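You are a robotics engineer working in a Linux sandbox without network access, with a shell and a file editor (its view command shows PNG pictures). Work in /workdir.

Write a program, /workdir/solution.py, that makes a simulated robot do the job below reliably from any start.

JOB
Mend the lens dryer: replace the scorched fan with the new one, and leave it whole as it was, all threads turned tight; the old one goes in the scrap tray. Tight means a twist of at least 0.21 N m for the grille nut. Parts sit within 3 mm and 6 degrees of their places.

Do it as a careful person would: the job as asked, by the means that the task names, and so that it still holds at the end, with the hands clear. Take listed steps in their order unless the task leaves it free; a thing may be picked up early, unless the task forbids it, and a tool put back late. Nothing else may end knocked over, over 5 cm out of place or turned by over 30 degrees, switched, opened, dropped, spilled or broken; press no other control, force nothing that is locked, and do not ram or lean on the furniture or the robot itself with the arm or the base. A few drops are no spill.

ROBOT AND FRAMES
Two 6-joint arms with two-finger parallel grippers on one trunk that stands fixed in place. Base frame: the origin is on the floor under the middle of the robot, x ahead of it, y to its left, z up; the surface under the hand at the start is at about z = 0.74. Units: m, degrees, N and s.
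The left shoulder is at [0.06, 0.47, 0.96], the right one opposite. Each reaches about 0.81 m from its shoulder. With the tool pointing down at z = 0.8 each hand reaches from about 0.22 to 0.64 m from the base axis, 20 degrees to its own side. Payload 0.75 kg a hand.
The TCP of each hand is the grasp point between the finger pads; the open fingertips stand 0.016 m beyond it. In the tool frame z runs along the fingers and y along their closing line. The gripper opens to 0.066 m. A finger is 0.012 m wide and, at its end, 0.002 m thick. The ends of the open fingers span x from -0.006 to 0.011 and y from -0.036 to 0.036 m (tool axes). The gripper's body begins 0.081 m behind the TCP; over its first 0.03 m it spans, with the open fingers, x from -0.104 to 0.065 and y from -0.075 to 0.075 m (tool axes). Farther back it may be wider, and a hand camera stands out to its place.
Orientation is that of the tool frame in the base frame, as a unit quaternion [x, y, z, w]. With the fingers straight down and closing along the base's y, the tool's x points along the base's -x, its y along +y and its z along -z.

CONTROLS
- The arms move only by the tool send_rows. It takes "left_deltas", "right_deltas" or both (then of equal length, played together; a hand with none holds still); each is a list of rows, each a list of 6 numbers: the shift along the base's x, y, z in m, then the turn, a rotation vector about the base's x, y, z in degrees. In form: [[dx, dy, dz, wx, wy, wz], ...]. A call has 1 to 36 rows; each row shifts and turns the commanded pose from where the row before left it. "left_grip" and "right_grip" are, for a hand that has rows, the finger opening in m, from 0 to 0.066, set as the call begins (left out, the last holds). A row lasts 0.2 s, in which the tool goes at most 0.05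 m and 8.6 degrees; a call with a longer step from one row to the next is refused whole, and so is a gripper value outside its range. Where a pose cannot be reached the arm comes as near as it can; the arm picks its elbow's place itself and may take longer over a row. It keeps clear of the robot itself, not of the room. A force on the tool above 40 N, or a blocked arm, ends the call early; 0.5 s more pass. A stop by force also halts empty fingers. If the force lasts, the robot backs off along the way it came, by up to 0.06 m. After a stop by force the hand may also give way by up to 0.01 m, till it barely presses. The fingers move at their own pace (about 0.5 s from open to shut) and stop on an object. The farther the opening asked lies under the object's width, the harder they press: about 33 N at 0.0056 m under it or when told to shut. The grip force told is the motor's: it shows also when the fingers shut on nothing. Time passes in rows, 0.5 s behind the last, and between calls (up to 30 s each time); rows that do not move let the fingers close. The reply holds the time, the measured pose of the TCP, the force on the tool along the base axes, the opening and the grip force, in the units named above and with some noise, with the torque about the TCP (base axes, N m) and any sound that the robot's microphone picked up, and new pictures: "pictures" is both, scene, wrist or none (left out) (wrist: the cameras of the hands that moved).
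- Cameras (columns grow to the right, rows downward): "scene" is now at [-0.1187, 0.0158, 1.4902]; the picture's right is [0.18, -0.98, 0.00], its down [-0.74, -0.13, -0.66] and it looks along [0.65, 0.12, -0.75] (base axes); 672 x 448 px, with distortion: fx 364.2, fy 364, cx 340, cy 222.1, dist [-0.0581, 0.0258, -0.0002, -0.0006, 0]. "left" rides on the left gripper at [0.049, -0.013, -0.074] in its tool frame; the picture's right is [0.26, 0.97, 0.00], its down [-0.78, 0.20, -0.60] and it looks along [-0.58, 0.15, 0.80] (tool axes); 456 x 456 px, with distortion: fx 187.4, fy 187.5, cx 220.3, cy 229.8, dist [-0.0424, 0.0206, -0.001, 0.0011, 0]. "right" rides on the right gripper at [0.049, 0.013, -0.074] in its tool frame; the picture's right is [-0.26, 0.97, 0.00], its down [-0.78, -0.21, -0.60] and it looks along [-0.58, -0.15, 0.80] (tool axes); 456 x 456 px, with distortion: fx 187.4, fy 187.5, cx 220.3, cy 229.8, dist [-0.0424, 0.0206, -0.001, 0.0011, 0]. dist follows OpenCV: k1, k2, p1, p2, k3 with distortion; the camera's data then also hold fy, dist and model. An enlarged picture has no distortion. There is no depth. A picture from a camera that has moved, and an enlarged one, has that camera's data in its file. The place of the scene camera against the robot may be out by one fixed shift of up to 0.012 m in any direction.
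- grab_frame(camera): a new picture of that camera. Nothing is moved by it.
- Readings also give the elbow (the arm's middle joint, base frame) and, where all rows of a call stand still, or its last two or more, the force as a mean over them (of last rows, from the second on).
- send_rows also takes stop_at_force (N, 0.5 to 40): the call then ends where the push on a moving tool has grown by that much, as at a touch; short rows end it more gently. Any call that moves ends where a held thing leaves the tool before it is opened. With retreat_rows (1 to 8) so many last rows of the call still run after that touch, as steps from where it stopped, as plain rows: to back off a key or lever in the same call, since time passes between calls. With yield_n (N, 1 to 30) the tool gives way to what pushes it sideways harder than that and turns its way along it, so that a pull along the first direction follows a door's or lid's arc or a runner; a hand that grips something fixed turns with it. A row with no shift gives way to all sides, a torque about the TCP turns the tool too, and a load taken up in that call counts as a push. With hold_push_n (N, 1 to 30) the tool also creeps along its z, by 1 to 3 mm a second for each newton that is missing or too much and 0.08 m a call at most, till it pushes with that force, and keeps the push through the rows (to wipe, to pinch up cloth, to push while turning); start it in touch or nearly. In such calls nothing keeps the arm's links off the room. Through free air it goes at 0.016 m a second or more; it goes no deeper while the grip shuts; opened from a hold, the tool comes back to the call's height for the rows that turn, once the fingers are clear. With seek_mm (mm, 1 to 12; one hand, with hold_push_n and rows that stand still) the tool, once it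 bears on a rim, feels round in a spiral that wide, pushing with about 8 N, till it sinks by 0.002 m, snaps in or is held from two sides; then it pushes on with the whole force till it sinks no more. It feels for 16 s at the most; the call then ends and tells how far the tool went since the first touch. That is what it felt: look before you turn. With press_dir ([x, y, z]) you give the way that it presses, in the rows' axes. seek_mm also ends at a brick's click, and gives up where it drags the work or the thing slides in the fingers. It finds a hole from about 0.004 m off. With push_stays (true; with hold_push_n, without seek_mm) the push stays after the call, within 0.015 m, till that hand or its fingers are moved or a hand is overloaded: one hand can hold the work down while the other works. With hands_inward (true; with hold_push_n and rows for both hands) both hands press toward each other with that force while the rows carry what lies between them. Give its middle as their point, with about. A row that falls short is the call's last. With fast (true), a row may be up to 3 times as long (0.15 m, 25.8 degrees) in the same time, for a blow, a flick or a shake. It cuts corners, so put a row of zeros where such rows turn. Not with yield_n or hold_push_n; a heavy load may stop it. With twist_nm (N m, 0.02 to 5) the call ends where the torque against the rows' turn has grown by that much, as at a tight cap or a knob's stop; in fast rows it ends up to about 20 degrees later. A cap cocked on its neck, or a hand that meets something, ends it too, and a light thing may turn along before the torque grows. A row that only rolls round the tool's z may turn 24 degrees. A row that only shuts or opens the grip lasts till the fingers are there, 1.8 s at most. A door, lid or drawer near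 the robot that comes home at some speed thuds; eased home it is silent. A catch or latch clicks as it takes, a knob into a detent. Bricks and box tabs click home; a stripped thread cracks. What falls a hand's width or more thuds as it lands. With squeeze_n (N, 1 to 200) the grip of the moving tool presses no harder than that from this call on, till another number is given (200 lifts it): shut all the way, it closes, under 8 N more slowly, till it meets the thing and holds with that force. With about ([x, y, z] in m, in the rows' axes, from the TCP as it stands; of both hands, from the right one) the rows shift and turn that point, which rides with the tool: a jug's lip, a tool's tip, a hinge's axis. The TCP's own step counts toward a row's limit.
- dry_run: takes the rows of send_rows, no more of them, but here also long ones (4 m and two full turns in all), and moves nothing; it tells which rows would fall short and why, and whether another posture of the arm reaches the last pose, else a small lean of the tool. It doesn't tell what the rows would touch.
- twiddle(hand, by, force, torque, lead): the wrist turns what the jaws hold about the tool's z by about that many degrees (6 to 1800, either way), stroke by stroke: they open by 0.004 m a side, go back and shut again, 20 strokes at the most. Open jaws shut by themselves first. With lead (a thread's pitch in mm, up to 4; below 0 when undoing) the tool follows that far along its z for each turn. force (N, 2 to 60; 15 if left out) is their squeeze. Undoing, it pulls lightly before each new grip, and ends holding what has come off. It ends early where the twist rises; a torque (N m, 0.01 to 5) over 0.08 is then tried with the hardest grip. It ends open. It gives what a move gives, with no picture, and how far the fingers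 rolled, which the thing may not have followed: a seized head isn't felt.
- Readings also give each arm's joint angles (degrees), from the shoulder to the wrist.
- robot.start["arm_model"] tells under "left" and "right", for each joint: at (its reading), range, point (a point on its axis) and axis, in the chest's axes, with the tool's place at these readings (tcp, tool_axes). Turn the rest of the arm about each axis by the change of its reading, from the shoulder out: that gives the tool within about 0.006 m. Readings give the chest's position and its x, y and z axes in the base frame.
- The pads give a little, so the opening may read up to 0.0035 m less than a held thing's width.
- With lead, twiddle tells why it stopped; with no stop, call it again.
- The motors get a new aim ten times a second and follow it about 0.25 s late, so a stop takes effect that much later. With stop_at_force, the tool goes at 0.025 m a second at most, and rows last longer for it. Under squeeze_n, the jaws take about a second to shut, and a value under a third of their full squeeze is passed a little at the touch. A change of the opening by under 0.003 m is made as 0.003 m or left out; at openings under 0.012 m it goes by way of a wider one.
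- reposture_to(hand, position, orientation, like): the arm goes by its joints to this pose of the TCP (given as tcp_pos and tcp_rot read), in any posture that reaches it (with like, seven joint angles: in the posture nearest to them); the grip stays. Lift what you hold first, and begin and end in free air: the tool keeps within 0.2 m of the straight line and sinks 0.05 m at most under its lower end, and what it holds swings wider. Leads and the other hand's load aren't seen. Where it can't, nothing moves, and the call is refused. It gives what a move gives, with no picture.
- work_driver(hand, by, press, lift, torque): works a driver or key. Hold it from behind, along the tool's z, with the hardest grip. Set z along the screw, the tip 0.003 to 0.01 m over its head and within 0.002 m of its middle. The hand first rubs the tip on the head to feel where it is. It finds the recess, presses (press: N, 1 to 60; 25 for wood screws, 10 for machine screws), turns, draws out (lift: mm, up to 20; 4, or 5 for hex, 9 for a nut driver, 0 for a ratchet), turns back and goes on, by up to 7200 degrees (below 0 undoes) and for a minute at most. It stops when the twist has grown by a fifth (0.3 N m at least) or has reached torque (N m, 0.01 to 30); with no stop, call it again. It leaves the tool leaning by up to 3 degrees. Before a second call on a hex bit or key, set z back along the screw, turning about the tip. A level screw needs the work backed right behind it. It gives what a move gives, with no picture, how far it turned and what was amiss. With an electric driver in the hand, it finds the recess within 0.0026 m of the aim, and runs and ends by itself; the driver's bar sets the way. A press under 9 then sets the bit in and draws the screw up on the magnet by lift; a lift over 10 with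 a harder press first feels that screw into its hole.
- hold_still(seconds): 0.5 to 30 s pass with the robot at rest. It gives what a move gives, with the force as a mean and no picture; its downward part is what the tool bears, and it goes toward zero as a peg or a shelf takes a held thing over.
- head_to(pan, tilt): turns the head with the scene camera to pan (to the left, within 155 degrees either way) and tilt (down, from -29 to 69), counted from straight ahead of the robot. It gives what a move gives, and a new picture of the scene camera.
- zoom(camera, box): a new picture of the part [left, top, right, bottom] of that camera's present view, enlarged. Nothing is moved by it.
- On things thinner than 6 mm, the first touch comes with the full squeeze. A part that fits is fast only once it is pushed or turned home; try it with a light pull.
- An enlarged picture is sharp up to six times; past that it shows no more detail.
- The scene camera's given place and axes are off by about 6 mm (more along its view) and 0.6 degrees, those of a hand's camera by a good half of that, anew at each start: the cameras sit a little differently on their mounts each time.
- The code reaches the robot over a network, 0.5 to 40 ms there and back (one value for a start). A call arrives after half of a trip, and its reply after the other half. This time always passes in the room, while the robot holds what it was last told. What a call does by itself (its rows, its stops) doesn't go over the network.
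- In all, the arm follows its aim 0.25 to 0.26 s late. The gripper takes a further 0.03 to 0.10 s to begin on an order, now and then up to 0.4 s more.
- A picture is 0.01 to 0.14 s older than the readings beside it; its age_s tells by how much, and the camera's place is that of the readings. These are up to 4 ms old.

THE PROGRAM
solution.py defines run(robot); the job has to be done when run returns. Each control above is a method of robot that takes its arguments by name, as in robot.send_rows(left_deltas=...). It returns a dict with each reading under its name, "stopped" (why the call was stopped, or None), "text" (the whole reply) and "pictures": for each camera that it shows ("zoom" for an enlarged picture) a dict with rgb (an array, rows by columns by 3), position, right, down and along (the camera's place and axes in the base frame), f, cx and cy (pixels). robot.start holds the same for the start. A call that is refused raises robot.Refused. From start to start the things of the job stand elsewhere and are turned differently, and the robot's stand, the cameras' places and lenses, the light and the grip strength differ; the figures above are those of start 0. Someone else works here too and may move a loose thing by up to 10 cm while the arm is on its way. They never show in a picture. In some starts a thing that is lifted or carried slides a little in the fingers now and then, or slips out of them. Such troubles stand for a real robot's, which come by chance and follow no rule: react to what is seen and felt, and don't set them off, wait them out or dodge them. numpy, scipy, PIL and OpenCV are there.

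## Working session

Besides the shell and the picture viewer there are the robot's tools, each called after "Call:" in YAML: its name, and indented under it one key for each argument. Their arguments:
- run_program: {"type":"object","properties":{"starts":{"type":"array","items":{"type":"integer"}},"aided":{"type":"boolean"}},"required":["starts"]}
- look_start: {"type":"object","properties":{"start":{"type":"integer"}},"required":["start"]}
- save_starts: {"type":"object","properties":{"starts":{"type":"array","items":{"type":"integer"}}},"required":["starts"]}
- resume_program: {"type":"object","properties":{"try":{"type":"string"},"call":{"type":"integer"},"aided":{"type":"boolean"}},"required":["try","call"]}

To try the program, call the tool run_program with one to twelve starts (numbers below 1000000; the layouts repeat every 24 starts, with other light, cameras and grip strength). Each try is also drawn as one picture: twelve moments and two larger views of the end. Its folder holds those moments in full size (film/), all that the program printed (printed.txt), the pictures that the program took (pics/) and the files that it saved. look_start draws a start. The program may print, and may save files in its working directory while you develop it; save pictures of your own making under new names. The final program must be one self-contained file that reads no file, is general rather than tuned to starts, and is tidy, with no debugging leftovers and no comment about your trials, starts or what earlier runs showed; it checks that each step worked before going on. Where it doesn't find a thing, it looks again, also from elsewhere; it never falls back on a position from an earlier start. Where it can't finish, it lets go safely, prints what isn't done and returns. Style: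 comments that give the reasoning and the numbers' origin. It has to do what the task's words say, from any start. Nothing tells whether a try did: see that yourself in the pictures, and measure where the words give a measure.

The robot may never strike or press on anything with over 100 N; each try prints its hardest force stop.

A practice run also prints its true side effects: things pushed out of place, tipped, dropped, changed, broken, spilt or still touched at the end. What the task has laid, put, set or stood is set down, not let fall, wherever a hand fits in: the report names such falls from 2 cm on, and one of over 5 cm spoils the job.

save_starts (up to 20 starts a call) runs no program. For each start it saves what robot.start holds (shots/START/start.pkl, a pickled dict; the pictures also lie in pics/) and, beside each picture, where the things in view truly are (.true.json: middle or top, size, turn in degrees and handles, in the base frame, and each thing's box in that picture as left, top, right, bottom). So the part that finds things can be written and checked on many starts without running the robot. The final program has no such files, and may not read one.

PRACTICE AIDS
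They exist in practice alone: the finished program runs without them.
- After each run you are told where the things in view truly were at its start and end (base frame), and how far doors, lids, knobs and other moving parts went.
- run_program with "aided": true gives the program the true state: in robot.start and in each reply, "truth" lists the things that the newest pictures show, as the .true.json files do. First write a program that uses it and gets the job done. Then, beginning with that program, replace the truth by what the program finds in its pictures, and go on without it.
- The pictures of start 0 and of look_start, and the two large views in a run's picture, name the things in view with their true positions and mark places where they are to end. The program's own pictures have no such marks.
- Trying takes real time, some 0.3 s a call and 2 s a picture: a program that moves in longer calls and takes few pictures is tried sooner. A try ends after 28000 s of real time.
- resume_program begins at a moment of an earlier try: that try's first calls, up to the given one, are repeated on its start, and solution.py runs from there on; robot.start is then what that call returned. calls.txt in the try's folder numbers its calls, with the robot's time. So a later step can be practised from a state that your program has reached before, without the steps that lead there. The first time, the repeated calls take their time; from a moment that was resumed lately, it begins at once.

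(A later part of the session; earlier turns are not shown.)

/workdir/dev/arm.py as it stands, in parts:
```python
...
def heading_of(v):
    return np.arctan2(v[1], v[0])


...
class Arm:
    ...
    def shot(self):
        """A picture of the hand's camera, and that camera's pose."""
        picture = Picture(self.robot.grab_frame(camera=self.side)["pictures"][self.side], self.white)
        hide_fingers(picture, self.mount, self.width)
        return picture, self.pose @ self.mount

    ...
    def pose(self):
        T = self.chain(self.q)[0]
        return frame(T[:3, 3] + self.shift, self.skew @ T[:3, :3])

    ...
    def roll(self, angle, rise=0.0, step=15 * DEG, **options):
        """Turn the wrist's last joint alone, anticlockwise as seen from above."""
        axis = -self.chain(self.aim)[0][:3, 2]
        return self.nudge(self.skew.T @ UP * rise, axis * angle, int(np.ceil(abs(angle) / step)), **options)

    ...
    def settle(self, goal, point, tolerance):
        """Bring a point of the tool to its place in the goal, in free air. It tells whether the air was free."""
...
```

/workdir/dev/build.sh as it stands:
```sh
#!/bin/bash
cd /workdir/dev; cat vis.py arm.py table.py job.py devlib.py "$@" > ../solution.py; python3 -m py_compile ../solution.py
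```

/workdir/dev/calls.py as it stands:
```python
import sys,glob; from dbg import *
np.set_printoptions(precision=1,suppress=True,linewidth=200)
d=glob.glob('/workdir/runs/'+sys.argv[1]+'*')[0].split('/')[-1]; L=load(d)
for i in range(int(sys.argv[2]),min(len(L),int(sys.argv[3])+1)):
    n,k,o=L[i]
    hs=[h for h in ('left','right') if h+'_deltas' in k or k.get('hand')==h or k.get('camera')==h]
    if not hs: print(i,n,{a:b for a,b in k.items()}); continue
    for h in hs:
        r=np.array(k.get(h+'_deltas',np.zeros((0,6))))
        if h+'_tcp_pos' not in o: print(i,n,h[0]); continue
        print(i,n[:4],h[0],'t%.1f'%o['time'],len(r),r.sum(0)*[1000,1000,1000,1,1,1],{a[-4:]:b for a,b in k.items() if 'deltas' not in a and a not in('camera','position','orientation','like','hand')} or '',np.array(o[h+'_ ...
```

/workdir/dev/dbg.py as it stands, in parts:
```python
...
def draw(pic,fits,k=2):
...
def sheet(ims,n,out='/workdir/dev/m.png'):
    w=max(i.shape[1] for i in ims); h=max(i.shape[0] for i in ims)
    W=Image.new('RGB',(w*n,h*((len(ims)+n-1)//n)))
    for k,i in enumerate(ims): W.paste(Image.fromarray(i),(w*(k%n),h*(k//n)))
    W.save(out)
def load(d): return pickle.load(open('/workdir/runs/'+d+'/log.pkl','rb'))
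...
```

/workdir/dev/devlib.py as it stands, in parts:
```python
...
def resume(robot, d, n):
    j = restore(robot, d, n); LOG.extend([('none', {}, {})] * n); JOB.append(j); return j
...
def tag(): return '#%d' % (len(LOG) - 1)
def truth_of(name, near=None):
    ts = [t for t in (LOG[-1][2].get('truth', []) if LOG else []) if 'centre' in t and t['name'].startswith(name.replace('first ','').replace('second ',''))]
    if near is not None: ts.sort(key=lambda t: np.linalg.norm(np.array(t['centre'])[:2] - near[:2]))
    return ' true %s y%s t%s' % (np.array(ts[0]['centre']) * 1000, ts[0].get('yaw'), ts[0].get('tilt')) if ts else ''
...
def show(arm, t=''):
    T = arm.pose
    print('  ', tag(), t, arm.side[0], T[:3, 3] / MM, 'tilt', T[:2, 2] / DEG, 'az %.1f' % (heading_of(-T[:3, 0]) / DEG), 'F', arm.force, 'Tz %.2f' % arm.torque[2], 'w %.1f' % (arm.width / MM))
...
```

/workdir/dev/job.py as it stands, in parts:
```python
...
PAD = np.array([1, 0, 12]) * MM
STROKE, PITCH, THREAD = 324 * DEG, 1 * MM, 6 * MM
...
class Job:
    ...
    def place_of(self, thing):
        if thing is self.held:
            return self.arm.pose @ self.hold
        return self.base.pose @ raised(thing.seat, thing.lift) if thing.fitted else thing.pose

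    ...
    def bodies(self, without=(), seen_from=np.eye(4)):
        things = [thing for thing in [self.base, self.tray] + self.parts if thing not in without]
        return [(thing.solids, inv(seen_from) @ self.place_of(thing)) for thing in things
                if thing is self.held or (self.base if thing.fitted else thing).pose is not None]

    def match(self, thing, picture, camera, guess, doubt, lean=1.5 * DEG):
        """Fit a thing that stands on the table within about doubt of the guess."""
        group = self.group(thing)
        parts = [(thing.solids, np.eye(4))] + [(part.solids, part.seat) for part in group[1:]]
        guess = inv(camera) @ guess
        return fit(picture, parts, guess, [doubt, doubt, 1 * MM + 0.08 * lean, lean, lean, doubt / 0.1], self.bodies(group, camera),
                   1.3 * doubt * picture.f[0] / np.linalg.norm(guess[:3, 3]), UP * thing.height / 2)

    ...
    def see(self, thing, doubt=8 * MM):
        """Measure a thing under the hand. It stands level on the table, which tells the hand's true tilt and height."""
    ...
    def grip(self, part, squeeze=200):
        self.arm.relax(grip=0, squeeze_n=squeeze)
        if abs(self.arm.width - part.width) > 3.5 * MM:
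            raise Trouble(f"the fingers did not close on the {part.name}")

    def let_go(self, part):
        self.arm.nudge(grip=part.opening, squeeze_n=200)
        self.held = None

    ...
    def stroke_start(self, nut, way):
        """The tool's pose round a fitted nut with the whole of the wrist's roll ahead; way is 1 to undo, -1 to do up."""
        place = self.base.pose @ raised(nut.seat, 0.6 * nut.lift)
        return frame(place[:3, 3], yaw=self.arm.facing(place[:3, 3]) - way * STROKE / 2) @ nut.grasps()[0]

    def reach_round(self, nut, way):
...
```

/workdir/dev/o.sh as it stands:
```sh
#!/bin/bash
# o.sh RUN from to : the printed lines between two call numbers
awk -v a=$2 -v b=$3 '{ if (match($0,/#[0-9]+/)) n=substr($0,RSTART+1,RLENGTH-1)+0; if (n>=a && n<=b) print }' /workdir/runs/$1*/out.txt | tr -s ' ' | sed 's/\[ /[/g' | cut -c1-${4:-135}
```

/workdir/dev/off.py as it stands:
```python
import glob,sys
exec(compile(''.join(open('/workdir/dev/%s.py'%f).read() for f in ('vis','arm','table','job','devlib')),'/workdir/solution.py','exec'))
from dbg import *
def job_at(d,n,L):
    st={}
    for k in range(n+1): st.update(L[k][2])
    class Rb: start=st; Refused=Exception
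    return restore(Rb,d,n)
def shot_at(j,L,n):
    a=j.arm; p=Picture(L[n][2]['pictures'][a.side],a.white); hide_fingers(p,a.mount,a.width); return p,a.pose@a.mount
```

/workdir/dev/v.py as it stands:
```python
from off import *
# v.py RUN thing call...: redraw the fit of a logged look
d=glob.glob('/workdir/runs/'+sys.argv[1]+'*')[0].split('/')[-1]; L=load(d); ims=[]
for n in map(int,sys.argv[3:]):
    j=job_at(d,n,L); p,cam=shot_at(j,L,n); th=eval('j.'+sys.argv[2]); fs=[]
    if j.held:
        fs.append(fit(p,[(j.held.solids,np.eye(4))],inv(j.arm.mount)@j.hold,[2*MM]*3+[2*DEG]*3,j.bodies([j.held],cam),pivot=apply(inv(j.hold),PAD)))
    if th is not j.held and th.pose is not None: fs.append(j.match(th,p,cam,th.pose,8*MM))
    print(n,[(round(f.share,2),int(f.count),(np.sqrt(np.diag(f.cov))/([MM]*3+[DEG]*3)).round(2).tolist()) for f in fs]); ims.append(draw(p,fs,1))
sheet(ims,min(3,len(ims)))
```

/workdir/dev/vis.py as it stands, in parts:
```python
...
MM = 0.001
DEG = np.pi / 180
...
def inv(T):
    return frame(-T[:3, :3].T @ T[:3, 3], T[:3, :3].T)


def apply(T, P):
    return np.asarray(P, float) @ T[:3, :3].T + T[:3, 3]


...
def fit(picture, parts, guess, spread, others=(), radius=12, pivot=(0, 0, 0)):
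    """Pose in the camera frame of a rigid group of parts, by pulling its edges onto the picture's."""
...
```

```bash
cd /workdir/dev; cat > tr.py <<'EOF'
import sys,glob; from dbg import *
# tr.py RUN name a b : truth of a thing by call, when it changes
d=glob.glob('/workdir/runs/'+sys.argv[1]+'*')[0].split('/')[-1]; L=load(d); last=None
for i in range(int(sys.argv[3]),min(len(L),int(sys.argv[4])+1)):
    t=[([round(x*1000) for x in t['centre']],t.get('yaw'),t.get('tilt')) for t in L[i][2].get('truth',[]) if 'centre' in t and t['name'].startswith(sys.argv[2])]
    if t and t!=last: print(i,t); last=t
EOF
python3 tr.py 023 'top gr' 340 380; python3 calls.py 023 346 377 | cut -c1-190;  ./o.sh 023 352 380 150
```

```text
340 [([334, 9, 861], -116.0, 2)]
341 [([334, 9, 860], -116.0, 2)]
343 [([335, 11, 857], -116.0, 2)]
344 [([335, 11, 850], -116.0, 2)]
346 [([335, 12, 840], -116.0, 2)]
347 [([335, 12, 833], -116.0, 2)]
348 [([335, 12, 830], -116.0, 0)]
346 send r t487.8 3 [  0.1   0.1 -12.    0.    0.   -0.3]  [311.6 -37.3 846.9] F [1.2, 3.0, 2.2] T [-0.01, 0.09, 0.07] w23.1 q6 -0.2 
347 send r t488.9 3 [  0.    0.1 -11.6   0.    0.   -0.1]  [311.8 -37.3 840.1] F [0.9, 1.2, 12.2] T [-0.35, 0.3, -0.02] w23.1 q6 -0.2 
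348 send r t489.8 1 [0. 0. 0. 0. 0. 0.] {'ze_n': 200, 'grip': 0.045} [310.7 -39.6 833.5] F [0.7, 0.4, 3.0] T [-0.09, 0.08, 0.02] w44.9 q6 -0.1 
349 send r t490.8 2 [ 3.3  7.2 38.5  2.2 -1.1  0.3]  [311.1 -38.8 854. ] F [-0.9, -1.3, -4.2] T [0.05, -0.11, 0.05] w44.9 q6 -0.1 
350 grab_frame r
351 send r t493.2 9 [-36.9 -95.1  26.8  -2.4   5.6 -35.7] {'grip': 0.05} [ 277.8 -126.8  893.2] F [3.6, 7.0, -1.0] T [0.01, 0.04, 0.05] w50.2 q6 32.9 
352 grab_frame r
353 send r t495.2 7 [   2.5   -5.7 -118.2   -1.5    0.4    0.1]  [ 281.3 -132.8  782.3] F [0.8, 1.7, 2.5] T [-0.06, 0.1, 0.03] w50.2 q6 33.2 
354 grab_frame r
355 send r t496.8 5 [  1.   11.3 -19.7   0.6  -0.7   0.5]  [ 281.4 -129.6  759.8] F [-3.4, -4.9, 2.6] T [-0.08, 0.03, 0.0] w50.2 q6 34.3 
356 send r t497.5 1 [-1.   2.2 -0.   0.6  0.3  0.6]  [ 279.1 -126.5  759.7] F [-2.7, -4.2, 2.0] T [-0.13, 0.02, -0.04] w50.2 q6 34.1 
357 send r t498.2 1 [ 2.7 -1.8  0.1 -0.5 -0.8 -1. ]  [ 282.  -127.5  759.8] F [-1.7, -4.8, 1.5] T [0.08, -0.01, 0.05] w50.2 q6 35.5 
358 send r t498.9 1 [-1.3  0.1 -0.1 -0.   0.4  0.3]  [ 282.2 -127.5  759.8] F [-2.7, -4.4, 1.4] T [0.05, -0.06, 0.06] w50.2 q6 35.5 
359 send r t499.7 1 [-1.4 -0.1 -0.1 -0.   0.4 -0.1]  [ 280.5 -127.4  759.6] F [-3.7, -5.6, 1.2] T [0.08, -0.07, -0.03] w50.2 q6 35.3 
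360 send r t500.9 1 [-0.9 -0.9  1.6  0.  -0.   0. ] {'ze_n': 200, 'grip': 0.0} [ 280.2 -127.4  759.7] F [-1.7, -4.1, 0.0] T [0.08, -0.07, 0.03] w26.1 q6 35.1 
361 grab_frame r
362 send r t503.9 12 [ 25.5  86.1 133.6  -1.2  -0.5  35.4]  [305.8 -42.6 890.5] F [-4.7, -8.1, -1.2] T [0.01, -0.06, -0.02] w26.1 q6 0.1 
363 grab_frame r
364 send r t504.9 2 [  3.7  -9.  -17.4  -1.4   0.3  -0.5]  [307.4 -45.  878.8] F [-0.8, 1.1, 2.0] T [-0.06, 0.04, -0.08] w26.1 q6 -0.1 
365 grab_frame r
366 send r t506.2 3 [ 3.9  5.  -3.   0.6 -0.4 -0.1]  [310.1 -44.2 870.3] F [-5.2, -7.2, -0.3] T [-0.11, 0.0, -0.09] w26.1 q6 -0.4 
367 grab_frame r
368 send r t507.1 1 [-0.4  2.   0.   0.6  0.1 -0.6]  [311.2 -42.7 870.2] F [-4.2, -5.8, 0.1] T [-0.08, -0.01, 0.09] w26.1 q6 -0.4 
369 send r t507.8 1 [-0.7  0.1 -0.   0.   0.2 -0.2]  [310.8 -42.3 870. ] F [-4.8, -7.9, -0.2] T [0.03, -0.1, 0.11] w26.1 q6 0.1 
370 send r t508.5 1 [-1.  -2.  -5.4 -0.6  0.3  0.7]  [311.2 -41.  869.6] F [-1.3, -1.4, 1.9] T [0.0, 0.04, -0.03] w26.1 q6 0.1 
371 send r t509.2 1 [-0.8 -3.2 -3.3 -0.8  0.2  0.4]  [310.4 -42.2 866.5] F [1.0, 2.1, 1.8] T [0.06, -0.01, -0.04] w26.1 q6 -0.4 
372 send r t510.1 2 [-0.2 -0.5 -6.6 -0.1  0.  -0.1]  [310.4 -42.  863.1] F [2.8, 3.8, 6.7] T [-0.05, 0.01, -0.12] w26.1 q6 -0.4 
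373 grab_frame r
374 send r t510.9 1 [ 0.1 -0.  -4.4 -0.  -0.  -0.1]  [310.5 -42.  863.1] F [1.3, 3.1, 12.8] T [-0.23, 0.11, -0.05] w26.1 q6 -0.4 
375 send r t511.8 1 [0. 0. 0. 0. 0. 0.] {'ze_n': 200, 'grip': 0.05} [309.8 -43.6 856.7] F [0.1, 1.7, 2.0] T [-0.11, 0.04, -0.06] w50.2 q6 -0.4 
376 send r t512.7 2 [ 3.1  6.2 38.6  2.3 -1.2  0.1]  [309.8 -42.8 875.8] F [-1.1, -0.2, -4.2] T [0.09, -0.08, -0.06] w50.2 q6 -0.4 
377 grab_frame r
 #352 see first grille nut 1.00/130 [281.6 -126.3 0.5] y29.7 tilt [-0.1 0.2] true [279.0 -128.0 747.0] y54.0 t0
 #354 see first grille nut 0.98/128 [281.8 -121.8 -0.7] y29.7 tilt [-0.0 0.0] true [279.0 -128.0 747.0] y54.0 t0
 #360 gripped r [281.8 -121.1 762.6] tilt [0.1 -0.2] az 29.6 F [-1.7 -4.1 0.0] Tz 0.03 w 26.1
 #361 held first grille nut 0.97/71 pad at [-1.2 -0.1 -1.8] [0.1 -0.0 -0.0] org [-0.2 -0.1 22.2] ax [0.0 0.1]
 #363 held first grille nut 0.87/53 pad at [0.1 -0.1 -0.3] [-0.1 -0.1 0.0] org [-0.2 -0.2 21.9] ax [0.1 0.0]
 #363 see dryer 0.97/187 [337.4 16.0 -2.3] y64.6 tilt [0.1 0.3] true [335.0 12.0 795.0] y-116.0 t0
 #365 held first grille nut 0.92/66 pad at [0.1 0.1 -0.2] [0.0 0.0 -0.0] org [-0.1 -0.2 21.8] ax [0.1 0.1]
 #365 see dryer 1.00/186 [337.4 16.1 -0.4] y64.6 tilt [0.1 0.4] true [335.0 12.0 795.0] y-116.0 t0
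 #367 held first grille nut 0.97/70 pad at [0.2 0.1 -0.3] [0.1 0.1 -0.0] org [0.1 -0.1 21.4] ax [0.0 0.2]
 #367 see dryer 0.96/181 [337.3 16.6 0.3] y64.6 tilt [0.1 0.3] true [335.0 12.0 795.0] y-116.0 t0
 #369 aligned [0.5 -0.1 14.5] tilt [-0.4 -0.2] F [-4.8 -7.9 -0.2] w26.1
 #370 sink [1.8 0.2 14.0] tilt [-0.6 -0.3] F [-1.3 -1.4 1.9] w26.1
 #371 sink [0.4 0.4 11.0] tilt [-0.1 -0.3] F [1.0 2.1 1.8] w26.1
 #373 held first grille nut 0.96/69 pad at [-0.0 -0.1 0.0] [-0.0 0.1 0.0] org [0.1 -0.2 21.5] ax [-0.0 0.1]
 #373 entered [0.7 0.4 7.4] tilt [-0.3 -0.4] F [2.8 3.8 6.7] w26.1
 #374 down [0.7 0.3 7.6] tilt [-0.4 -0.4] F [1.3 3.1 12.8] w26.1
 #377 see dryer 0.94/269 [337.2 16.7 -0.3] y64.6 tilt [0.1 0.3] true [335.0 12.0 795.0] y-116.0 t0
 lift 7.37 (0.97)
#377 STEP screw_down first grille nut t513
Traceback (most recent call last):
 File "solution.py", line 1236, in run
 try: main(r)
 File "solution.py", line 1242, in main
 j=resume(robot,'022_start26',277); j.nuts[0].name='first grille nut'; j.nuts[1].name='second grille nut'; j.run()
 File "solution.py", line 1173, in run
 step[0](step[1])
 File "solution.py", line 1151, in screw_down
 raise Trouble("todo")
<run_path>.Trouble: todo
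```

```bash
cd /workdir/dev; cat > r.py <<'EOF'
def note_see(*a): pass
def main(robot):
    j=resume(robot,'023_start26',377); nut=j.nuts[0]; j.reach_round(nut,-1); arm=j.arm; rise=.0009
    nut.lift=.006
    def ecc():
        picture,camera=arm.shot()
        f=fit(picture,[(nut.solids,np.eye(4))],inv(camera)@j.place_of(nut),[4*MM,4*MM,.5*MM]+[.2*DEG]*3,j.bodies([nut],camera))
        g=j.match(j.base,picture,camera,j.base.pose,8*MM,.5*DEG)
        print('       nut in tool',apply(arm.mount@f.T,[0,0,.012])/MM,round(f.share,2),'by base',apply(arm.mount@g.T@nut.seat,[0,0,.012+nut.lift])/MM,round(g.share,2),truth_of('grille nut',arm.pose[:3,3]))
    for k in range(6):
        j.see(j.base)
        arm.settle(j.stroke_start(nut,-1),PAD,1.2*MM); ecc(); j.grip(nut); show(arm,'gripped')
        n=6 if k in (2,3) else 1
        for i in range(n):
            s=arm.roll(-STROKE/n,-rise/n,step=(9.01 if k>3 else 15)*DEG); show(arm,'turned'); ecc()
        nut.lift-=rise
        j.let_go(nut); show(arm,'open')
        arm.roll(STROKE,step=20*DEG); show(arm,'back')
EOF
./build.sh r.py
```

```text
(no output)
```

Call:
resume_program:
  try: "023_start26"
  call: 377
  aided: true

```text
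start 26: the program ran to its end; ended at 610 s after 78 calls; force stops 0; side effects: none; picture: runs/026_start26/film.png
truly, at the start (base frame, m): dryer base middle [0.339, 0.016, 0.795], turned -118.0 degrees; new fan middle [0.37, -0.16, 0.752], turned 104.0 degrees; fan shroud middle [0.339, 0.016, 0.794], turned -118.0 degrees; heater plate middle [0.339, 0.016, 0.815], turned -118.0 degrees; top grille middle [0.339, 0.016, 0.83], turned -118.0 degrees; grille nut middle [0.367, 0.07, 0.845], turned -118.0 degrees; grille nut middle [0.311, -0.037, 0.845], turned -118.0 degrees; scrap top [0.497, 0.34, 0.744], turned -90.0 degrees; scrap tray middle [0.497, 0.34, 0.752], turned -90.0 degrees; leaflet middle [0.682, -0.082, 0.873], turned -84.0 degrees
truly, at the end (base frame, m): dryer base middle [0.33, 0.005, 0.795], turned -117.0 degrees; fan shroud middle [0.33, 0.006, 0.794], turned -117.0 degrees; heater plate middle [0.33, 0.006, 0.815], turned -117.0 degrees; top grille middle [0.331, 0.006, 0.83], turned -116.0 degrees; grille nut middle [0.281, 0.157, 0.747], turned 51.0 degrees; grille nut middle [0.304, -0.048, 0.846], turned -36.0 degrees; scorched fan middle [0.495, 0.342, 0.756], turned -43.0 degrees; scrap top [0.497, 0.34, 0.744], turned -90.0 degrees; scrap tray middle [0.497, 0.34, 0.752], turned -90.0 degrees; leaflet middle [0.682, -0.082, 0.873], turned -84.0 degrees
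```

```bash
cd /workdir; cat runs/026*/out.txt | tr -s ' ' | cut -c1-150
```

```text
 nut in tool [ 4.1 -0.8 8.1] 0.4 by base [ 3.3 -2.0 5.3] 0.6 true [309.0 -42.0 851.0] y88.0 t0
 #386 gripped r [308.8 -39.2 864.2] tilt [-0.1 -0.2] az -138.1 F [2.7 4.0 3.8] Tz 0.06 w 28.1
 #387 turned r [308.5 -45.4 863.7] tilt [-0.7 -1.4] az -101.7 F [-2.3 -2.2 5.1] Tz 0.12 w 28.1
 nut in tool [ 4.4 -0.0 8.0] 0.91 by base [ 4.5 -0.4 7.4] 0.6 true [306.0 -47.0 851.0] y126.0 t0
 #389 open r [310.5 -41.8 863.7] tilt [-0.2 -0.4] az -102.2 F [1.5 0.0 0.7] Tz 0.07 w 49.8
 #390 back r [310.8 -41.6 864.9] tilt [-0.2 -0.5] az -139.2 F [-1.9 -4.3 -0.3] Tz -0.10 w 49.8
 nut in tool [3.1 1.7 9.9] 0.39 by base [ 1.5 -1.2 7.6] 0.79 true [306.0 -47.0 851.0] y125.0 t0
 #396 gripped r [308.1 -42.1 865.0] tilt [0.2 0.1] az -137.8 F [1.7 3.8 1.8] Tz 0.06 w 27.7
 #397 turned r [308.2 -42.1 864.8] tilt [0.2 0.0] az -101.2 F [ 2.5 1.3 -0.2] Tz 0.14 w 27.7
 nut in tool [3.9 0.2 9.9] 0.51 by base [0.4 1.9 7.0] 0.73 true [305.0 -47.0 850.0] y162.0 t0
 #399 open r [307.5 -42.3 865.0] tilt [ 0.0 -0.0] az -101.7 F [-0.3 -1.3 -1.7] Tz 0.07 w 49.8
 #400 back r [308.2 -41.5 865.3] tilt [0.2 0.2] az -138.7 F [2.7 3.7 0.1] Tz -0.09 w 49.8
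 nut in tool [4.2 2.3 9.0] 0.37 by base [ 1.2 -0.3 9.1] 0.81 true [305.0 -47.0 850.0] y161.0 t0
 #404 gripped r [308.1 -41.6 862.8] tilt [-0.4 0.5] az -137.8 F [1.6 0.4 0.4] Tz -0.08 w 26.4
 #405 turned r [308.5 -42.2 862.8] tilt [-0.3 0.4] az 168.8 F [2.9 4.6 2.6] Tz 0.04 w 26.4
 nut in tool [4.0 1.3 8.7] 0.5 by base [-0.6 1.1 10.3] 0.67 true [304.0 -47.0 849.0] y106.0 t0
 #407 turned r [308.3 -43.0 862.7] tilt [-0.4 0.2] az 114.7 F [ 1.9 -1.7 -0.2] Tz 0.08 w 26.4
 nut in tool [0.4 1.8 8.6] 0.28 by base [-0.0 0.6 10.7] 0.78 true [304.0 -47.0 849.0] y51.0 t0
 #409 turned r [307.4 -43.4 862.9] tilt [-0.5 0.1] az 60.9 F [-0.5 -1.8 0.4] Tz 0.14 w 26.1
 nut in tool [2.9 2.6 8.8] 0.43 by base [0.4 0.3 7.2] 0.7 true [304.0 -47.0 849.0] y-3.0 t0
 #411 turned r [306.5 -42.7 863.0] tilt [-0.6 0.2] az 7.1 F [-0.8 -2.8 0.1] Tz 0.10 w 26.1
 nut in tool [3.3 2.3 8.9] 0.44 by base [-0.7 -0.3 9.5] 0.7 true [304.0 -47.0 849.0] y-58.0 t0
 #413 turned r [306.8 -41.7 862.6] tilt [-0.6 0.5] az -47.0 F [-0.1 0.5 0.1] Tz 0.08 w 26.1
 nut in tool [2.2 2.7 8.6] 0.45 by base [-0.5 -0.8 8.2] 0.79 true [304.0 -47.0 849.0] y-112.0 t0
 #415 turned r [307.5 -41.5 862.7] tilt [-0.5 0.6] az -100.9 F [ 1.8 -1.4 0.0] Tz 0.13 w 26.1
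 nut in tool [4.4 0.6 8.6] 0.44 by base [ 0.6 -3.1 8.9] 0.76 true [304.0 -47.0 849.0] y-167.0 t0
 #417 open r [307.3 -40.1 862.7] tilt [-0.4 0.9] az -101.7 F [ 2.1 3.3 -1.0] Tz 0.13 w 50.2
 #418 back r [307.2 -39.6 863.9] tilt [-0.3 0.8] az -138.2 F [ 1.5 2.5 -0.9] Tz -0.04 w 50.2
 nut in tool [ 2.9 1.4 11.5] 0.4 by base [ 0.2 0.1 11.3] 0.84 true [304.0 -47.0 849.0] y-167.0 t0
 #424 gripped r [307.9 -41.6 864.6] tilt [-0.1 0.0] az -138.1 F [1.1 1.4 0.6] Tz 0.10 w 26.1
 #425 turned r [308.1 -42.4 864.9] tilt [ 0.1 -0.2] az 168.6 F [1.5 0.2 0.3] Tz 0.12 w 26.1
 nut in tool [ 2.9 0.8 11.7] 0.51 by base [-0.2 1.9 10.0] 0.81 true [304.0 -48.0 849.0] y142.0 t0
 #427 turned r [307.5 -42.9 864.8] tilt [ 0.1 -0.4] az 114.3 F [-0.8 -1.3 -0.1] Tz 0.07 w 25.7
 nut in tool [ 3.2 0.4 11.6] 0.45 by base [ 0.1 0.5 13.5] 0.88 true [304.0 -48.0 848.0] y88.0 t0
 #429 turned r [306.7 -42.6 864.7] tilt [ 0.1 -0.4] az 60.7 F [-1.5 -3.6 0.4] Tz 0.12 w 25.7
 nut in tool [ 2.5 2.0 11.5] 0.46 by base [ 0.6 -0.3 10.4] 0.73 true [304.0 -48.0 848.0] y35.0 t0
 #431 turned r [306.6 -42.2 864.6] tilt [-0.1 -0.2] az 6.7 F [-2.2 -3.5 0.3] Tz 0.16 w 25.7
 nut in tool [ 2.9 2.2 11.4] 0.51 by base [-0.4 -0.9 12.7] 0.72 true [304.0 -48.0 848.0] y-18.0 t0
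 #433 turned r [307.0 -41.8 864.4] tilt [-0.0 -0.2] az -47.5 F [0.6 0.7 0.1] Tz 0.12 w 25.7
 nut in tool [ 3.0 2.1 11.3] 0.45 by base [-0.5 -1.0 11.6] 0.84 true [304.0 -48.0 848.0] y-72.0 t0
 #435 turned r [307.4 -41.5 864.4] tilt [ 0.0 -0.1] az -101.3 F [1.0 0.1 0.1] Tz 0.12 w 25.7
 nut in tool [ 3.6 -0.5 11.2] 0.42 by base [ 0.6 -2.3 12.0] 0.74 true [304.0 -48.0 848.0] y-125.0 t0
 #437 open r [306.2 -40.9 864.4] tilt [-0.3 0.1] az -101.9 F [ 2.3 4.6 -1.4] Tz 0.09 w 49.8
 #438 back r [307.5 -41.1 865.1] tilt [0.0 0.1] az -138.8 F [ 1.2 4.1 -1.2] Tz -0.03 w 49.8
 nut in tool [ 4.3 1.4 11.6] 0.4 by base [ 2.0 0.1 11.5] 0.87 true [304.0 -48.0 848.0] y-126.0 t0
 #442 gripped r [306.3 -42.6 863.9] tilt [ 0.1 -0.4] az -137.7 F [2.2 1.1 0.4] Tz -0.08 w 26.1
 #443 turned r [306.5 -42.9 863.7] tilt [ 0.0 -0.5] az -101.2 F [ 0.2 -2.1 -0.3] Tz 0.13 w 25.7
 nut in tool [ 4.1 -0.9 11.4] 0.41 by base [ 3.2 0.5 14.6] 0.54 true [304.0 -48.0 847.0] y-80.0 t0
 #445 open r [306.5 -42.8 863.8] tilt [ 0.0 -0.5] az -101.3 F [ 1.5 1.1 -1.7] Tz 0.10 w 49.8
 #446 back r [305.9 -41.3 864.4] tilt [ 0.0 -0.2] az -138.0 F [ 1.3 3.3 -1.3] Tz -0.08 w 49.8
 nut in tool [ 1.4 -0.6 11.4] 0.42 by base [ 1.0 -0.8 12.6] 0.9 true [304.0 -48.0 847.0] y-80.0 t0
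 #451 gripped r [305.4 -42.8 863.0] tilt [0.2 0.1] az -137.8 F [2.1 2.5 0.5] Tz 0.10 w 27.1
 #452 turned r [305.8 -43.1 863.1] tilt [0.3 0.0] az -101.3 F [-0.4 -0.9 -0.2] Tz 0.11 w 25.7
 nut in tool [ 0.9 -0.1 11.9] 0.92 by base [ 0.7 0.1 12.9] 0.88 true [304.0 -48.0 846.0] y-35.0 t0
 #454 open r [306.1 -42.6 863.1] tilt [0.3 0.2] az -101.7 F [ 2.7 3.3 -1.4] Tz 0.10 w 49.8
 #455 back r [305.4 -42.7 863.7] tilt [0.2 0.1] az -138.7 F [ 0.3 0.2 -1.7] Tz -0.04 w 49.8
```

```bash
cd /workdir/dev; cat dbg.py; python3 v.py 026 base 406 410 416 426 444 453
```

```text
import cv2, numpy as np, pickle
from PIL import Image
def draw(pic,fits,k=2):
    im=cv2.resize(pic.rgb,None,fx=k,fy=k,interpolation=cv2.INTER_CUBIC)
    if pic.hidden.any():
        cs,_=cv2.findContours(cv2.resize(pic.hidden,None,fx=k,fy=k),cv2.RETR_LIST,cv2.CHAIN_APPROX_SIMPLE); cv2.drawContours(im,cs,-1,(255,0,255),1)
    for f in fits:
        if not hasattr(f,'edges'): continue
        for uv,g,s in zip(f.edges.uv,f.good,f.sure):
            p=((uv+0.5)*k-0.5)*16
            cv2.circle(im,(int(p[0]),int(p[1])),18,(0,255,0) if g else (255,255,0) if s>0.3 else (255,0,0),-1,cv2.LINE_AA,4)
    return im
def sheet(ims,n,out='/workdir/dev/m.png'):
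    w=max(i.shape[1] for i in ims); h=max(i.shape[0] for i in ims)
    W=Image.new('RGB',(w*n,h*((len(ims)+n-1)//n)))
    for k,i in enumerate(ims): W.paste(Image.fromarray(i),(w*(k%n),h*(k//n)))
    W.save(out)
def load(d): return pickle.load(open('/workdir/runs/'+d+'/log.pkl','rb'))
def plot(panels,out='/workdir/dev/m.png',w=600,h=300,n=3):
    ims=[]
    cols=[(200,0,0),(0,140,0),(0,0,220),(200,120,0),(150,0,150),(0,150,150)]
    for title,curves in panels:
        im=np.full((h,w,3),255,np.uint8)
        X=np.concatenate([c[0] for c in curves]); Y=np.concatenate([c[1] for c in curves])
        x0,x1,y0,y1=X.min(),X.max()+1e-9,Y.min(),Y.max()+1e-9
        f=lambda x,y:np.c_[50+(np.array(x)-x0)/(x1-x0)*(w-60),h-20-(np.array(y)-y0)/(y1-y0)*(h-40)].astype(np.int32)
        for v in np.linspace(y0,y1,5):
            p=f([x0,x1],[v,v]); cv2.line(im,tuple(p[0]),tuple(p[1]),(220,220,220)); cv2.putText(im,'%.2f'%v,(0,p[0][1]),0,0.4,(0,0,0))
        for v in np.linspace(x0,x1,5):
            p=f([v],[y0]); cv2.putText(im,'%.2f'%v,(p[0][0]-25,h-4),0,0.4,(0,0,0))
        for k,c in enumerate(curves):
            p=f(c[0],c[1])
            if len(c)<3: cv2.polylines(im,[p],False,cols[k%6],1,cv2.LINE_AA)
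            for a in p: cv2.circle(im,tuple(a),2,cols[k%6],-1)
        cv2.putText(im,title,(60,14),0,0.5,(0,0,0))
        ims.append(im)
    sheet(ims,n,out)
406 [(np.float64(0.82), 163, [0.25, 0.12, 0.36, 0.25, 0.32, 0.25])]
410 [(np.float64(0.72), 136, [0.25, 0.28, 0.5, 0.45, 0.3, 0.41])]
416 [(np.float64(0.74), 57, [0.48, 0.41, 0.29, 1.09, 0.89, 1.42])]
426 [(np.float64(0.89), 184, [0.24, 0.14, 0.37, 0.29, 0.33, 0.23])]
444 [(np.float64(0.99), 79, [0.42, 0.32, 0.31, 0.81, 0.52, 0.97])]
453 [(np.float64(0.95), 74, [0.42, 0.34, 0.29, 0.9, 0.54, 1.07])]
```

View /workdir/dev/m.png

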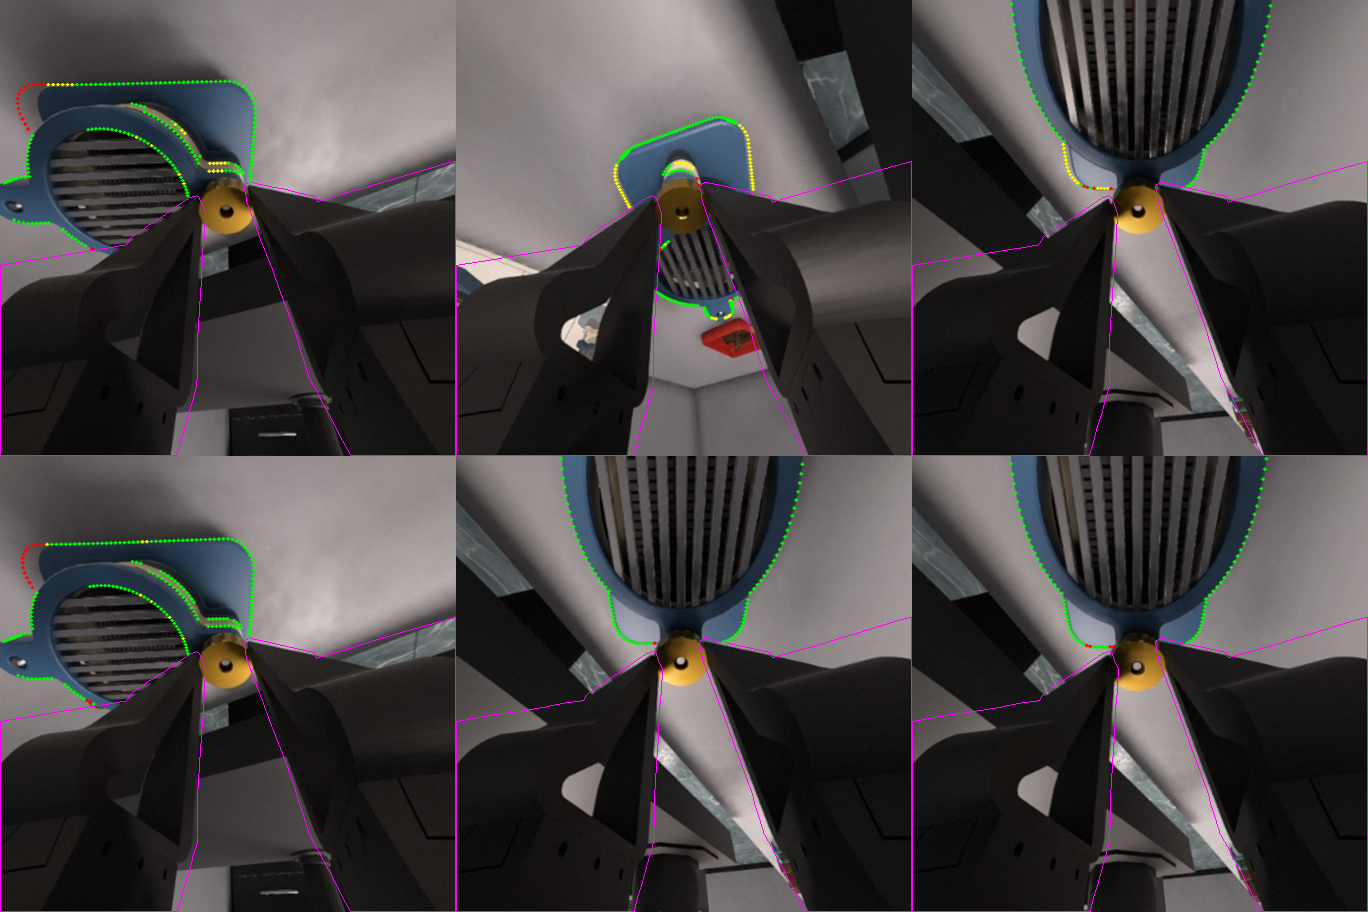

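```bash
cd /workdir/dev; cat > c1.py <<'EOF'
from off import *
d='026_start26'; L=load(d); ims=[]
for n in (406,412):
    j=job_at(d,n,L); p,cam=shot_at(j,L,n)
    f=j.match(j.base,p,cam,j.base.pose,8*MM)
    T=cam@f.T; print((T[:3,3]-j.base.pose[:3,3])/MM,T[:2,2]/DEG,heading_of(T[:3,0])/DEG,heading_of(j.base.pose[:3,0])/DEG)
    im=draw(p,[f],3); ims.append(im[150:800,0:800] if n==406 else im[150:800,560:1360])
sheet(ims,2)
print([t for t in L[406][2]['truth'] if t['name'].startswith('dryer')])
EOF
python3 c1.py
```

```text
[-0.5 -1.4  3.6] [ 0.3 -2.2] 64.54871694216654 64.13818252009631
[-0.5 -5.2 -1.5] [0.3 1.0] 64.21261690528792 64.13818252009631
[{'name': 'dryer base', 'centre': [0.331, 0.006, 0.795], 'size': [0.164, 0.112, 0.111], 'yaw': -116.0, 'tilt': 0, 'foot_top_z': [0.74, 0.851]}]
```

View /workdir/dev/m.png

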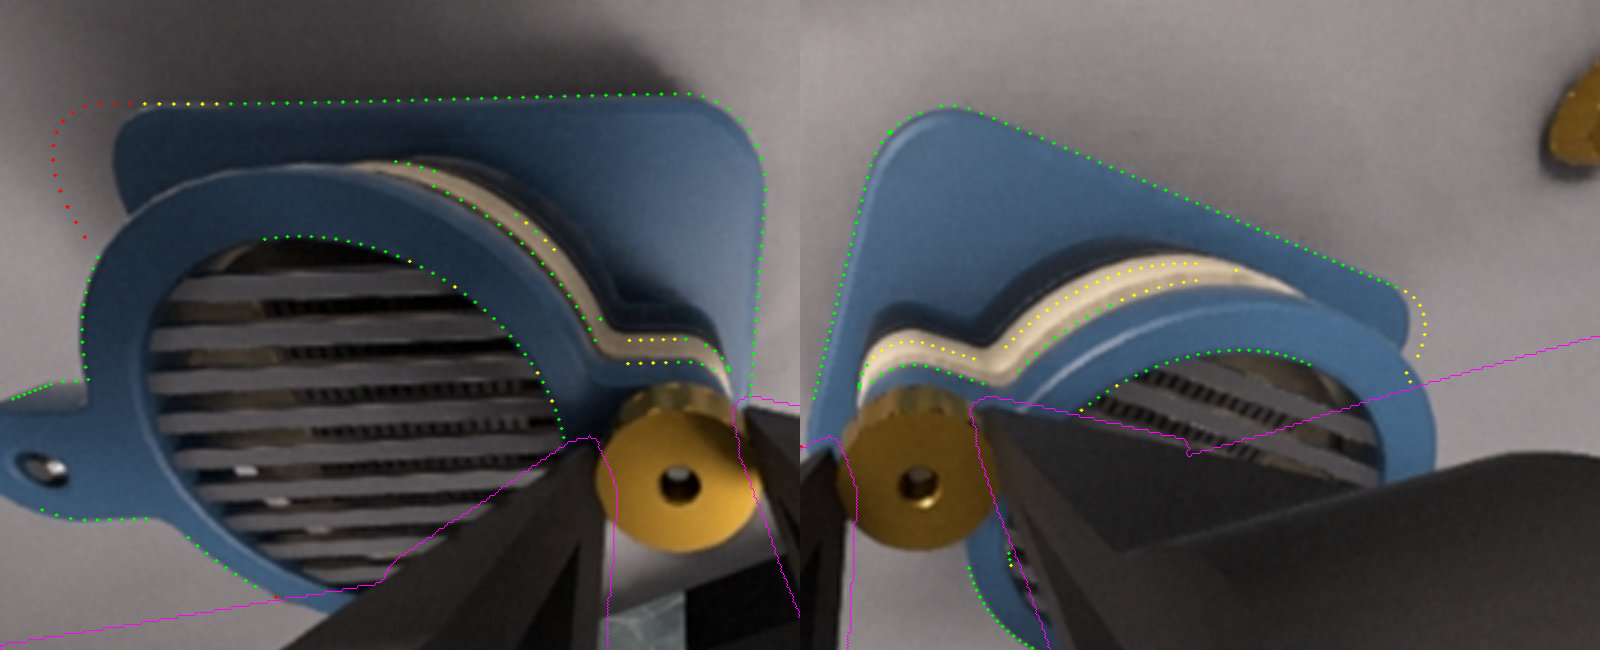

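```bash
cd /workdir/dev; python3 tr.py 026 'top gr' 377 456; python3 - <<'EOF'
from dbg import *
A=load('023_start26'); B=load('026_start26')
for k in ('right_tcp_pos','time'): print(A[377][2][k],B[377][2][k])
EOF
sed -n '340,352p' ../runs/026_start26/calls.txt | cut -c1-200; ls ../runs/026_start26/film ../runs/026_start26/pics | head -30
```

```text
378 [([335, 12, 840], -116.0, 6)]
387 [([332, 7, 840], -116.0, 5)]
397 [([332, 6, 839], -116.0, 5)]
404 [([331, 6, 839], -116.0, 5)]
411 [([331, 6, 838], -116.0, 5)]
429 [([331, 6, 837], -116.0, 5)]
443 [([331, 6, 830], -117.0, 0)]
451 [([331, 6, 830], -116.0, 0)]
340 483.5 s send_rows
341 484.3 s send_rows
342 485.0 s send_rows
343 485.7 s send_rows
344 486.6 s send_rows
345 486.6 s grab_frame
346 487.8 s send_rows
347 488.9 s send_rows
348 489.8 s send_rows
349 490.8 s send_rows
350 490.8 s grab_frame
351 493.2 s send_rows
352 493.2 s grab_frame
../runs/026_start26/film:
00_513s.png
01_513s.png
02_542s.png
03_542s.png
04_542s.png
05_572s.png
06_572s.png
07_605s.png
08_605s.png
09_605s.png
10_610s.png
11_610s.png

../runs/026_start26/pics:
424_right.json
424_right.png
426_right.json
426_right.png
429_right.json
429_right.png
432_right.json
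432_right.png
435_right.json
435_right.png
438_right.json
438_right.png
442_right.json
442_right.png
446_right.jsonTraceback (most recent call last):
  File "<stdin>", line 3, in <module>
KeyError: 'right_tcp_pos'
```

```bash
cd /workdir/dev; cat > r.py <<'EOF'
def note_see(*a): pass
def main(robot):
    j=resume(robot,'023_start26',377); nut=j.nuts[0]; j.reach_round(nut,-1); arm=j.arm; rise=.0009
    nut.lift=.006
    def yaw(n,near=None): return truth_of(n,near).split('y')[1].split()[0]
    def line(t): print(tag(),t,'aim %.1f q %.2f Tz %.2f w %.1f'%(arm.aim[5]/DEG,arm.q[5]/DEG,arm.torque[2],arm.width/MM),'nut',yaw('grille nut',arm.pose[:3,3]),'base',yaw('dryer'),arm.force)
    for k in range(7):
        j.see(j.base)
        arm.settle(j.stroke_start(nut,-1),PAD,1.2*MM); j.grip(nut); line('gripped')
        if k==6: break
        s=arm.roll(-STROKE,-rise,twist_nm=.2); line('turned')
        nut.lift-=rise
        j.let_go(nut)
        arm.roll(STROKE,step=20*DEG)
    left=(float(yaw('grille nut',arm.pose[:3,3]))-float(yaw('dryer'))-178)%360
    arm.roll(-(left-30)*DEG); line('near')
    for k in range(30):
        arm.roll(-2*DEG); line('on')
        if arm.torque[2]>.6: break
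    for k in range(14):
        arm.roll(2*DEG); line('off')
EOF
./build.sh r.py
```

```text
(no output)
```

Call:
resume_program:
  try: "023_start26"
  call: 377
  aided: true

```text
start 26: the program ran to its end; ended at 643 s after 96 calls; force stops 0; side effects: ld nut1 is still touched; picture: runs/027_start26/film.png
truly, at the start (base frame, m): dryer base middle [0.339, 0.016, 0.795], turned -118.0 degrees; new fan middle [0.37, -0.16, 0.752], turned 104.0 degrees; fan shroud middle [0.339, 0.016, 0.794], turned -118.0 degrees; heater plate middle [0.339, 0.016, 0.815], turned -118.0 degrees; top grille middle [0.339, 0.016, 0.83], turned -118.0 degrees; grille nut middle [0.367, 0.07, 0.845], turned -118.0 degrees; grille nut middle [0.311, -0.037, 0.845], turned -118.0 degrees; scrap top [0.497, 0.34, 0.744], turned -90.0 degrees; scrap tray middle [0.497, 0.34, 0.752], turned -90.0 degrees; leaflet middle [0.682, -0.082, 0.873], turned -84.0 degrees
truly, at the end (base frame, m): dryer base middle [0.33, 0.001, 0.795], turned -120.0 degrees; fan shroud middle [0.33, 0.001, 0.794], turned -120.0 degrees; heater plate middle [0.33, 0.001, 0.815], turned -120.0 degrees; top grille middle [0.33, 0.002, 0.83], turned -120.0 degrees; grille nut middle [0.281, 0.157, 0.747], turned 51.0 degrees; grille nut middle [0.301, -0.051, 0.845], turned 61.0 degrees; scorched fan middle [0.495, 0.342, 0.756], turned -43.0 degrees; scrap top [0.497, 0.34, 0.744], turned -90.0 degrees; scrap tray middle [0.497, 0.34, 0.752], turned -90.0 degrees; leaflet middle [0.682, -0.082, 0.873], turned -84.0 degrees
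```

```bash
cd /workdir; cat runs/027*/out.txt | tr -s ' ' | cut -c1-150 | tail -n +11
```

```text
#421 gripped aim -157.2 q -156.97 Tz 0.00 w 26.4 nut -77.0 base -119.0 [0.3 1.1 0.6]
#422 turned aim 166.7 q 166.21 Tz 0.12 w 26.1 nut -37.0 base -119.0 [ 0.1 -0.8 -1.9]
#428 gripped aim -157.3 q -156.90 Tz 0.03 w 26.7 nut -34.0 base -119.0 [3.6 3.7 0.4]
#429 near aim 79.7 q 79.21 Tz 0.17 w 25.7 nut 96.0 base -119.0 [ 0.3 0.0 -2.4]
#430 on aim 81.7 q 81.20 Tz 0.20 w 25.7 nut 94.0 base -119.0 [-2.0 -4.1 -3.3]
#431 on aim 83.7 q 83.09 Tz 0.17 w 25.7 nut 92.0 base -119.0 [ 0.0 -0.1 -0.5]
#432 on aim 85.7 q 85.32 Tz 0.21 w 25.7 nut 90.0 base -119.0 [-1.9 -4.9 -1.6]
#433 on aim 87.7 q 87.09 Tz 0.19 w 25.7 nut 88.0 base -119.0 [-0.9 -4.4 -0.2]
#434 on aim 89.7 q 89.30 Tz 0.18 w 25.7 nut 86.0 base -119.0 [-2.4 -4.3 -0.9]
#435 on aim 91.7 q 91.30 Tz 0.20 w 25.7 nut 84.0 base -119.0 [-1.2 -3.9 -0.7]
#436 on aim 93.7 q 93.09 Tz 0.22 w 25.7 nut 82.0 base -119.0 [-1.9 -3.3 -0.9]
#437 on aim 95.7 q 95.12 Tz 0.20 w 25.7 nut 80.0 base -119.0 [ 0.0 -1.0 -0.1]
#438 on aim 97.7 q 97.10 Tz 0.22 w 25.7 nut 78.0 base -119.0 [ 0.8 -0.7 -0.1]
#439 on aim 99.7 q 98.99 Tz 0.20 w 25.7 nut 76.0 base -119.0 [-0.1 0.0 0.2]
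#440 on aim 101.7 q 101.03 Tz 0.22 w 25.7 nut 74.0 base -119.0 [-1.2 -4.6 -0.7]
#441 on aim 103.7 q 103.23 Tz 0.25 w 25.7 nut 72.0 base -119.0 [-1.8 -4.3 -0.7]
#442 on aim 105.7 q 105.12 Tz 0.21 w 25.7 nut 70.0 base -119.0 [-0.1 -0.4 -1.3]
#443 on aim 107.7 q 107.21 Tz 0.26 w 25.7 nut 68.0 base -119.0 [ 1.7 1.0 -0.2]
#444 on aim 109.7 q 109.19 Tz 0.27 w 25.7 nut 66.0 base -119.0 [-0.3 -0.6 -1.5]
#445 on aim 111.7 q 111.09 Tz 0.28 w 25.7 nut 64.0 base -119.0 [-2.1 -4.2 -1.6]
#446 on aim 113.7 q 113.09 Tz 0.32 w 25.7 nut 63.0 base -119.0 [-0.5 -2.4 -0.6]
#447 on aim 115.7 q 114.89 Tz 0.31 w 25.7 nut 61.0 base -119.0 [-1.7 -3.4 -1.0]
#448 on aim 117.7 q 116.71 Tz 0.36 w 25.7 nut 59.0 base -119.0 [-1.9 -4.3 -0.6]
#449 on aim 119.7 q 118.60 Tz 0.41 w 25.7 nut 58.0 base -119.0 [ 3.4 5.2 -0.6]
#450 on aim 121.7 q 120.88 Tz 0.45 w 25.7 nut 56.0 base -119.0 [ 0.9 -1.3 -0.2]
#451 on aim 123.7 q 122.59 Tz 0.46 w 25.7 nut 55.0 base -119.0 [-1.7 -5.1 0.2]
#452 on aim 125.7 q 124.80 Tz 0.51 w 25.7 nut 53.0 base -119.0 [ 3.5 4.1 -0.1]
#453 on aim 127.7 q 126.59 Tz 0.50 w 26.1 nut 52.0 base -119.0 [-1.4 -3.7 -7.7]
#454 on aim 129.7 q 128.60 Tz 0.51 w 26.1 nut 50.0 base -120.0 [ 1.4 2.1 -4.4]
#455 on aim 131.7 q 130.41 Tz 0.52 w 26.1 nut 49.0 base -120.0 [ 1.4 0.6 -3.3]
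#456 on aim 133.7 q 132.40 Tz 0.56 w 26.1 nut 47.0 base -120.0 [ 2.4 1.9 -6.2]
#457 on aim 135.7 q 134.52 Tz 0.56 w 26.1 nut 45.0 base -120.0 [ 0.3 -1.2 0.0]
#458 on aim 137.7 q 136.30 Tz 0.57 w 26.1 nut 44.0 base -120.0 [4.3 5.4 0.2]
#459 on aim 139.7 q 138.71 Tz 0.56 w 26.1 nut 42.0 base -120.0 [-0.8 -1.9 -0.6]
#460 off aim 137.7 q 138.40 Tz -0.11 w 26.1 nut 42.0 base -120.0 [ 0.8 3.3 -0.3]
#461 off aim 135.7 q 136.61 Tz -0.20 w 26.1 nut 42.0 base -120.0 [ 0.9 1.2 -0.3]
#462 off aim 133.7 q 134.61 Tz -0.36 w 25.7 nut 42.0 base -120.0 [-1.2 1.5 -0.3]
#463 off aim 131.7 q 132.68 Tz -0.43 w 25.7 nut 43.0 base -120.0 [ 0.6 4.8 -0.3]
#464 off aim 129.7 q 130.99 Tz -0.44 w 26.1 nut 43.0 base -120.0 [ 2.3 4.0 -0.7]
#465 off aim 127.7 q 129.21 Tz -0.48 w 26.1 nut 44.0 base -120.0 [ 2.7 8.5 -0.3]
#466 off aim 125.7 q 126.79 Tz -0.41 w 26.1 nut 47.0 base -120.0 [-1.6 -1.2 -1.6]
#467 off aim 123.7 q 124.80 Tz -0.42 w 26.1 nut 48.0 base -120.0 [-2.0 -2.3 -1.1]
#468 off aim 121.7 q 122.62 Tz -0.38 w 26.1 nut 51.0 base -120.0 [-1.7 -2.9 -0.8]
#469 off aim 119.7 q 120.80 Tz -0.35 w 26.1 nut 52.0 base -120.0 [ 1.0 2.2 -0.1]
#470 off aim 117.7 q 118.91 Tz -0.39 w 26.1 nut 54.0 base -120.0 [-1.6 -0.1 -2.2]
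#471 off aim 115.7 q 116.69 Tz -0.33 w 26.1 nut 56.0 base -120.0 [-2.2 -2.9 -4.0]
#472 off aim 113.7 q 114.31 Tz -0.31 w 26.1 nut 59.0 base -120.0 [ 1.6 4.1 -0.6]
#473 off aim 111.7 q 112.39 Tz -0.28 w 26.1 nut 61.0 base -120.0 [ 0.6 2.0 -0.3]
```

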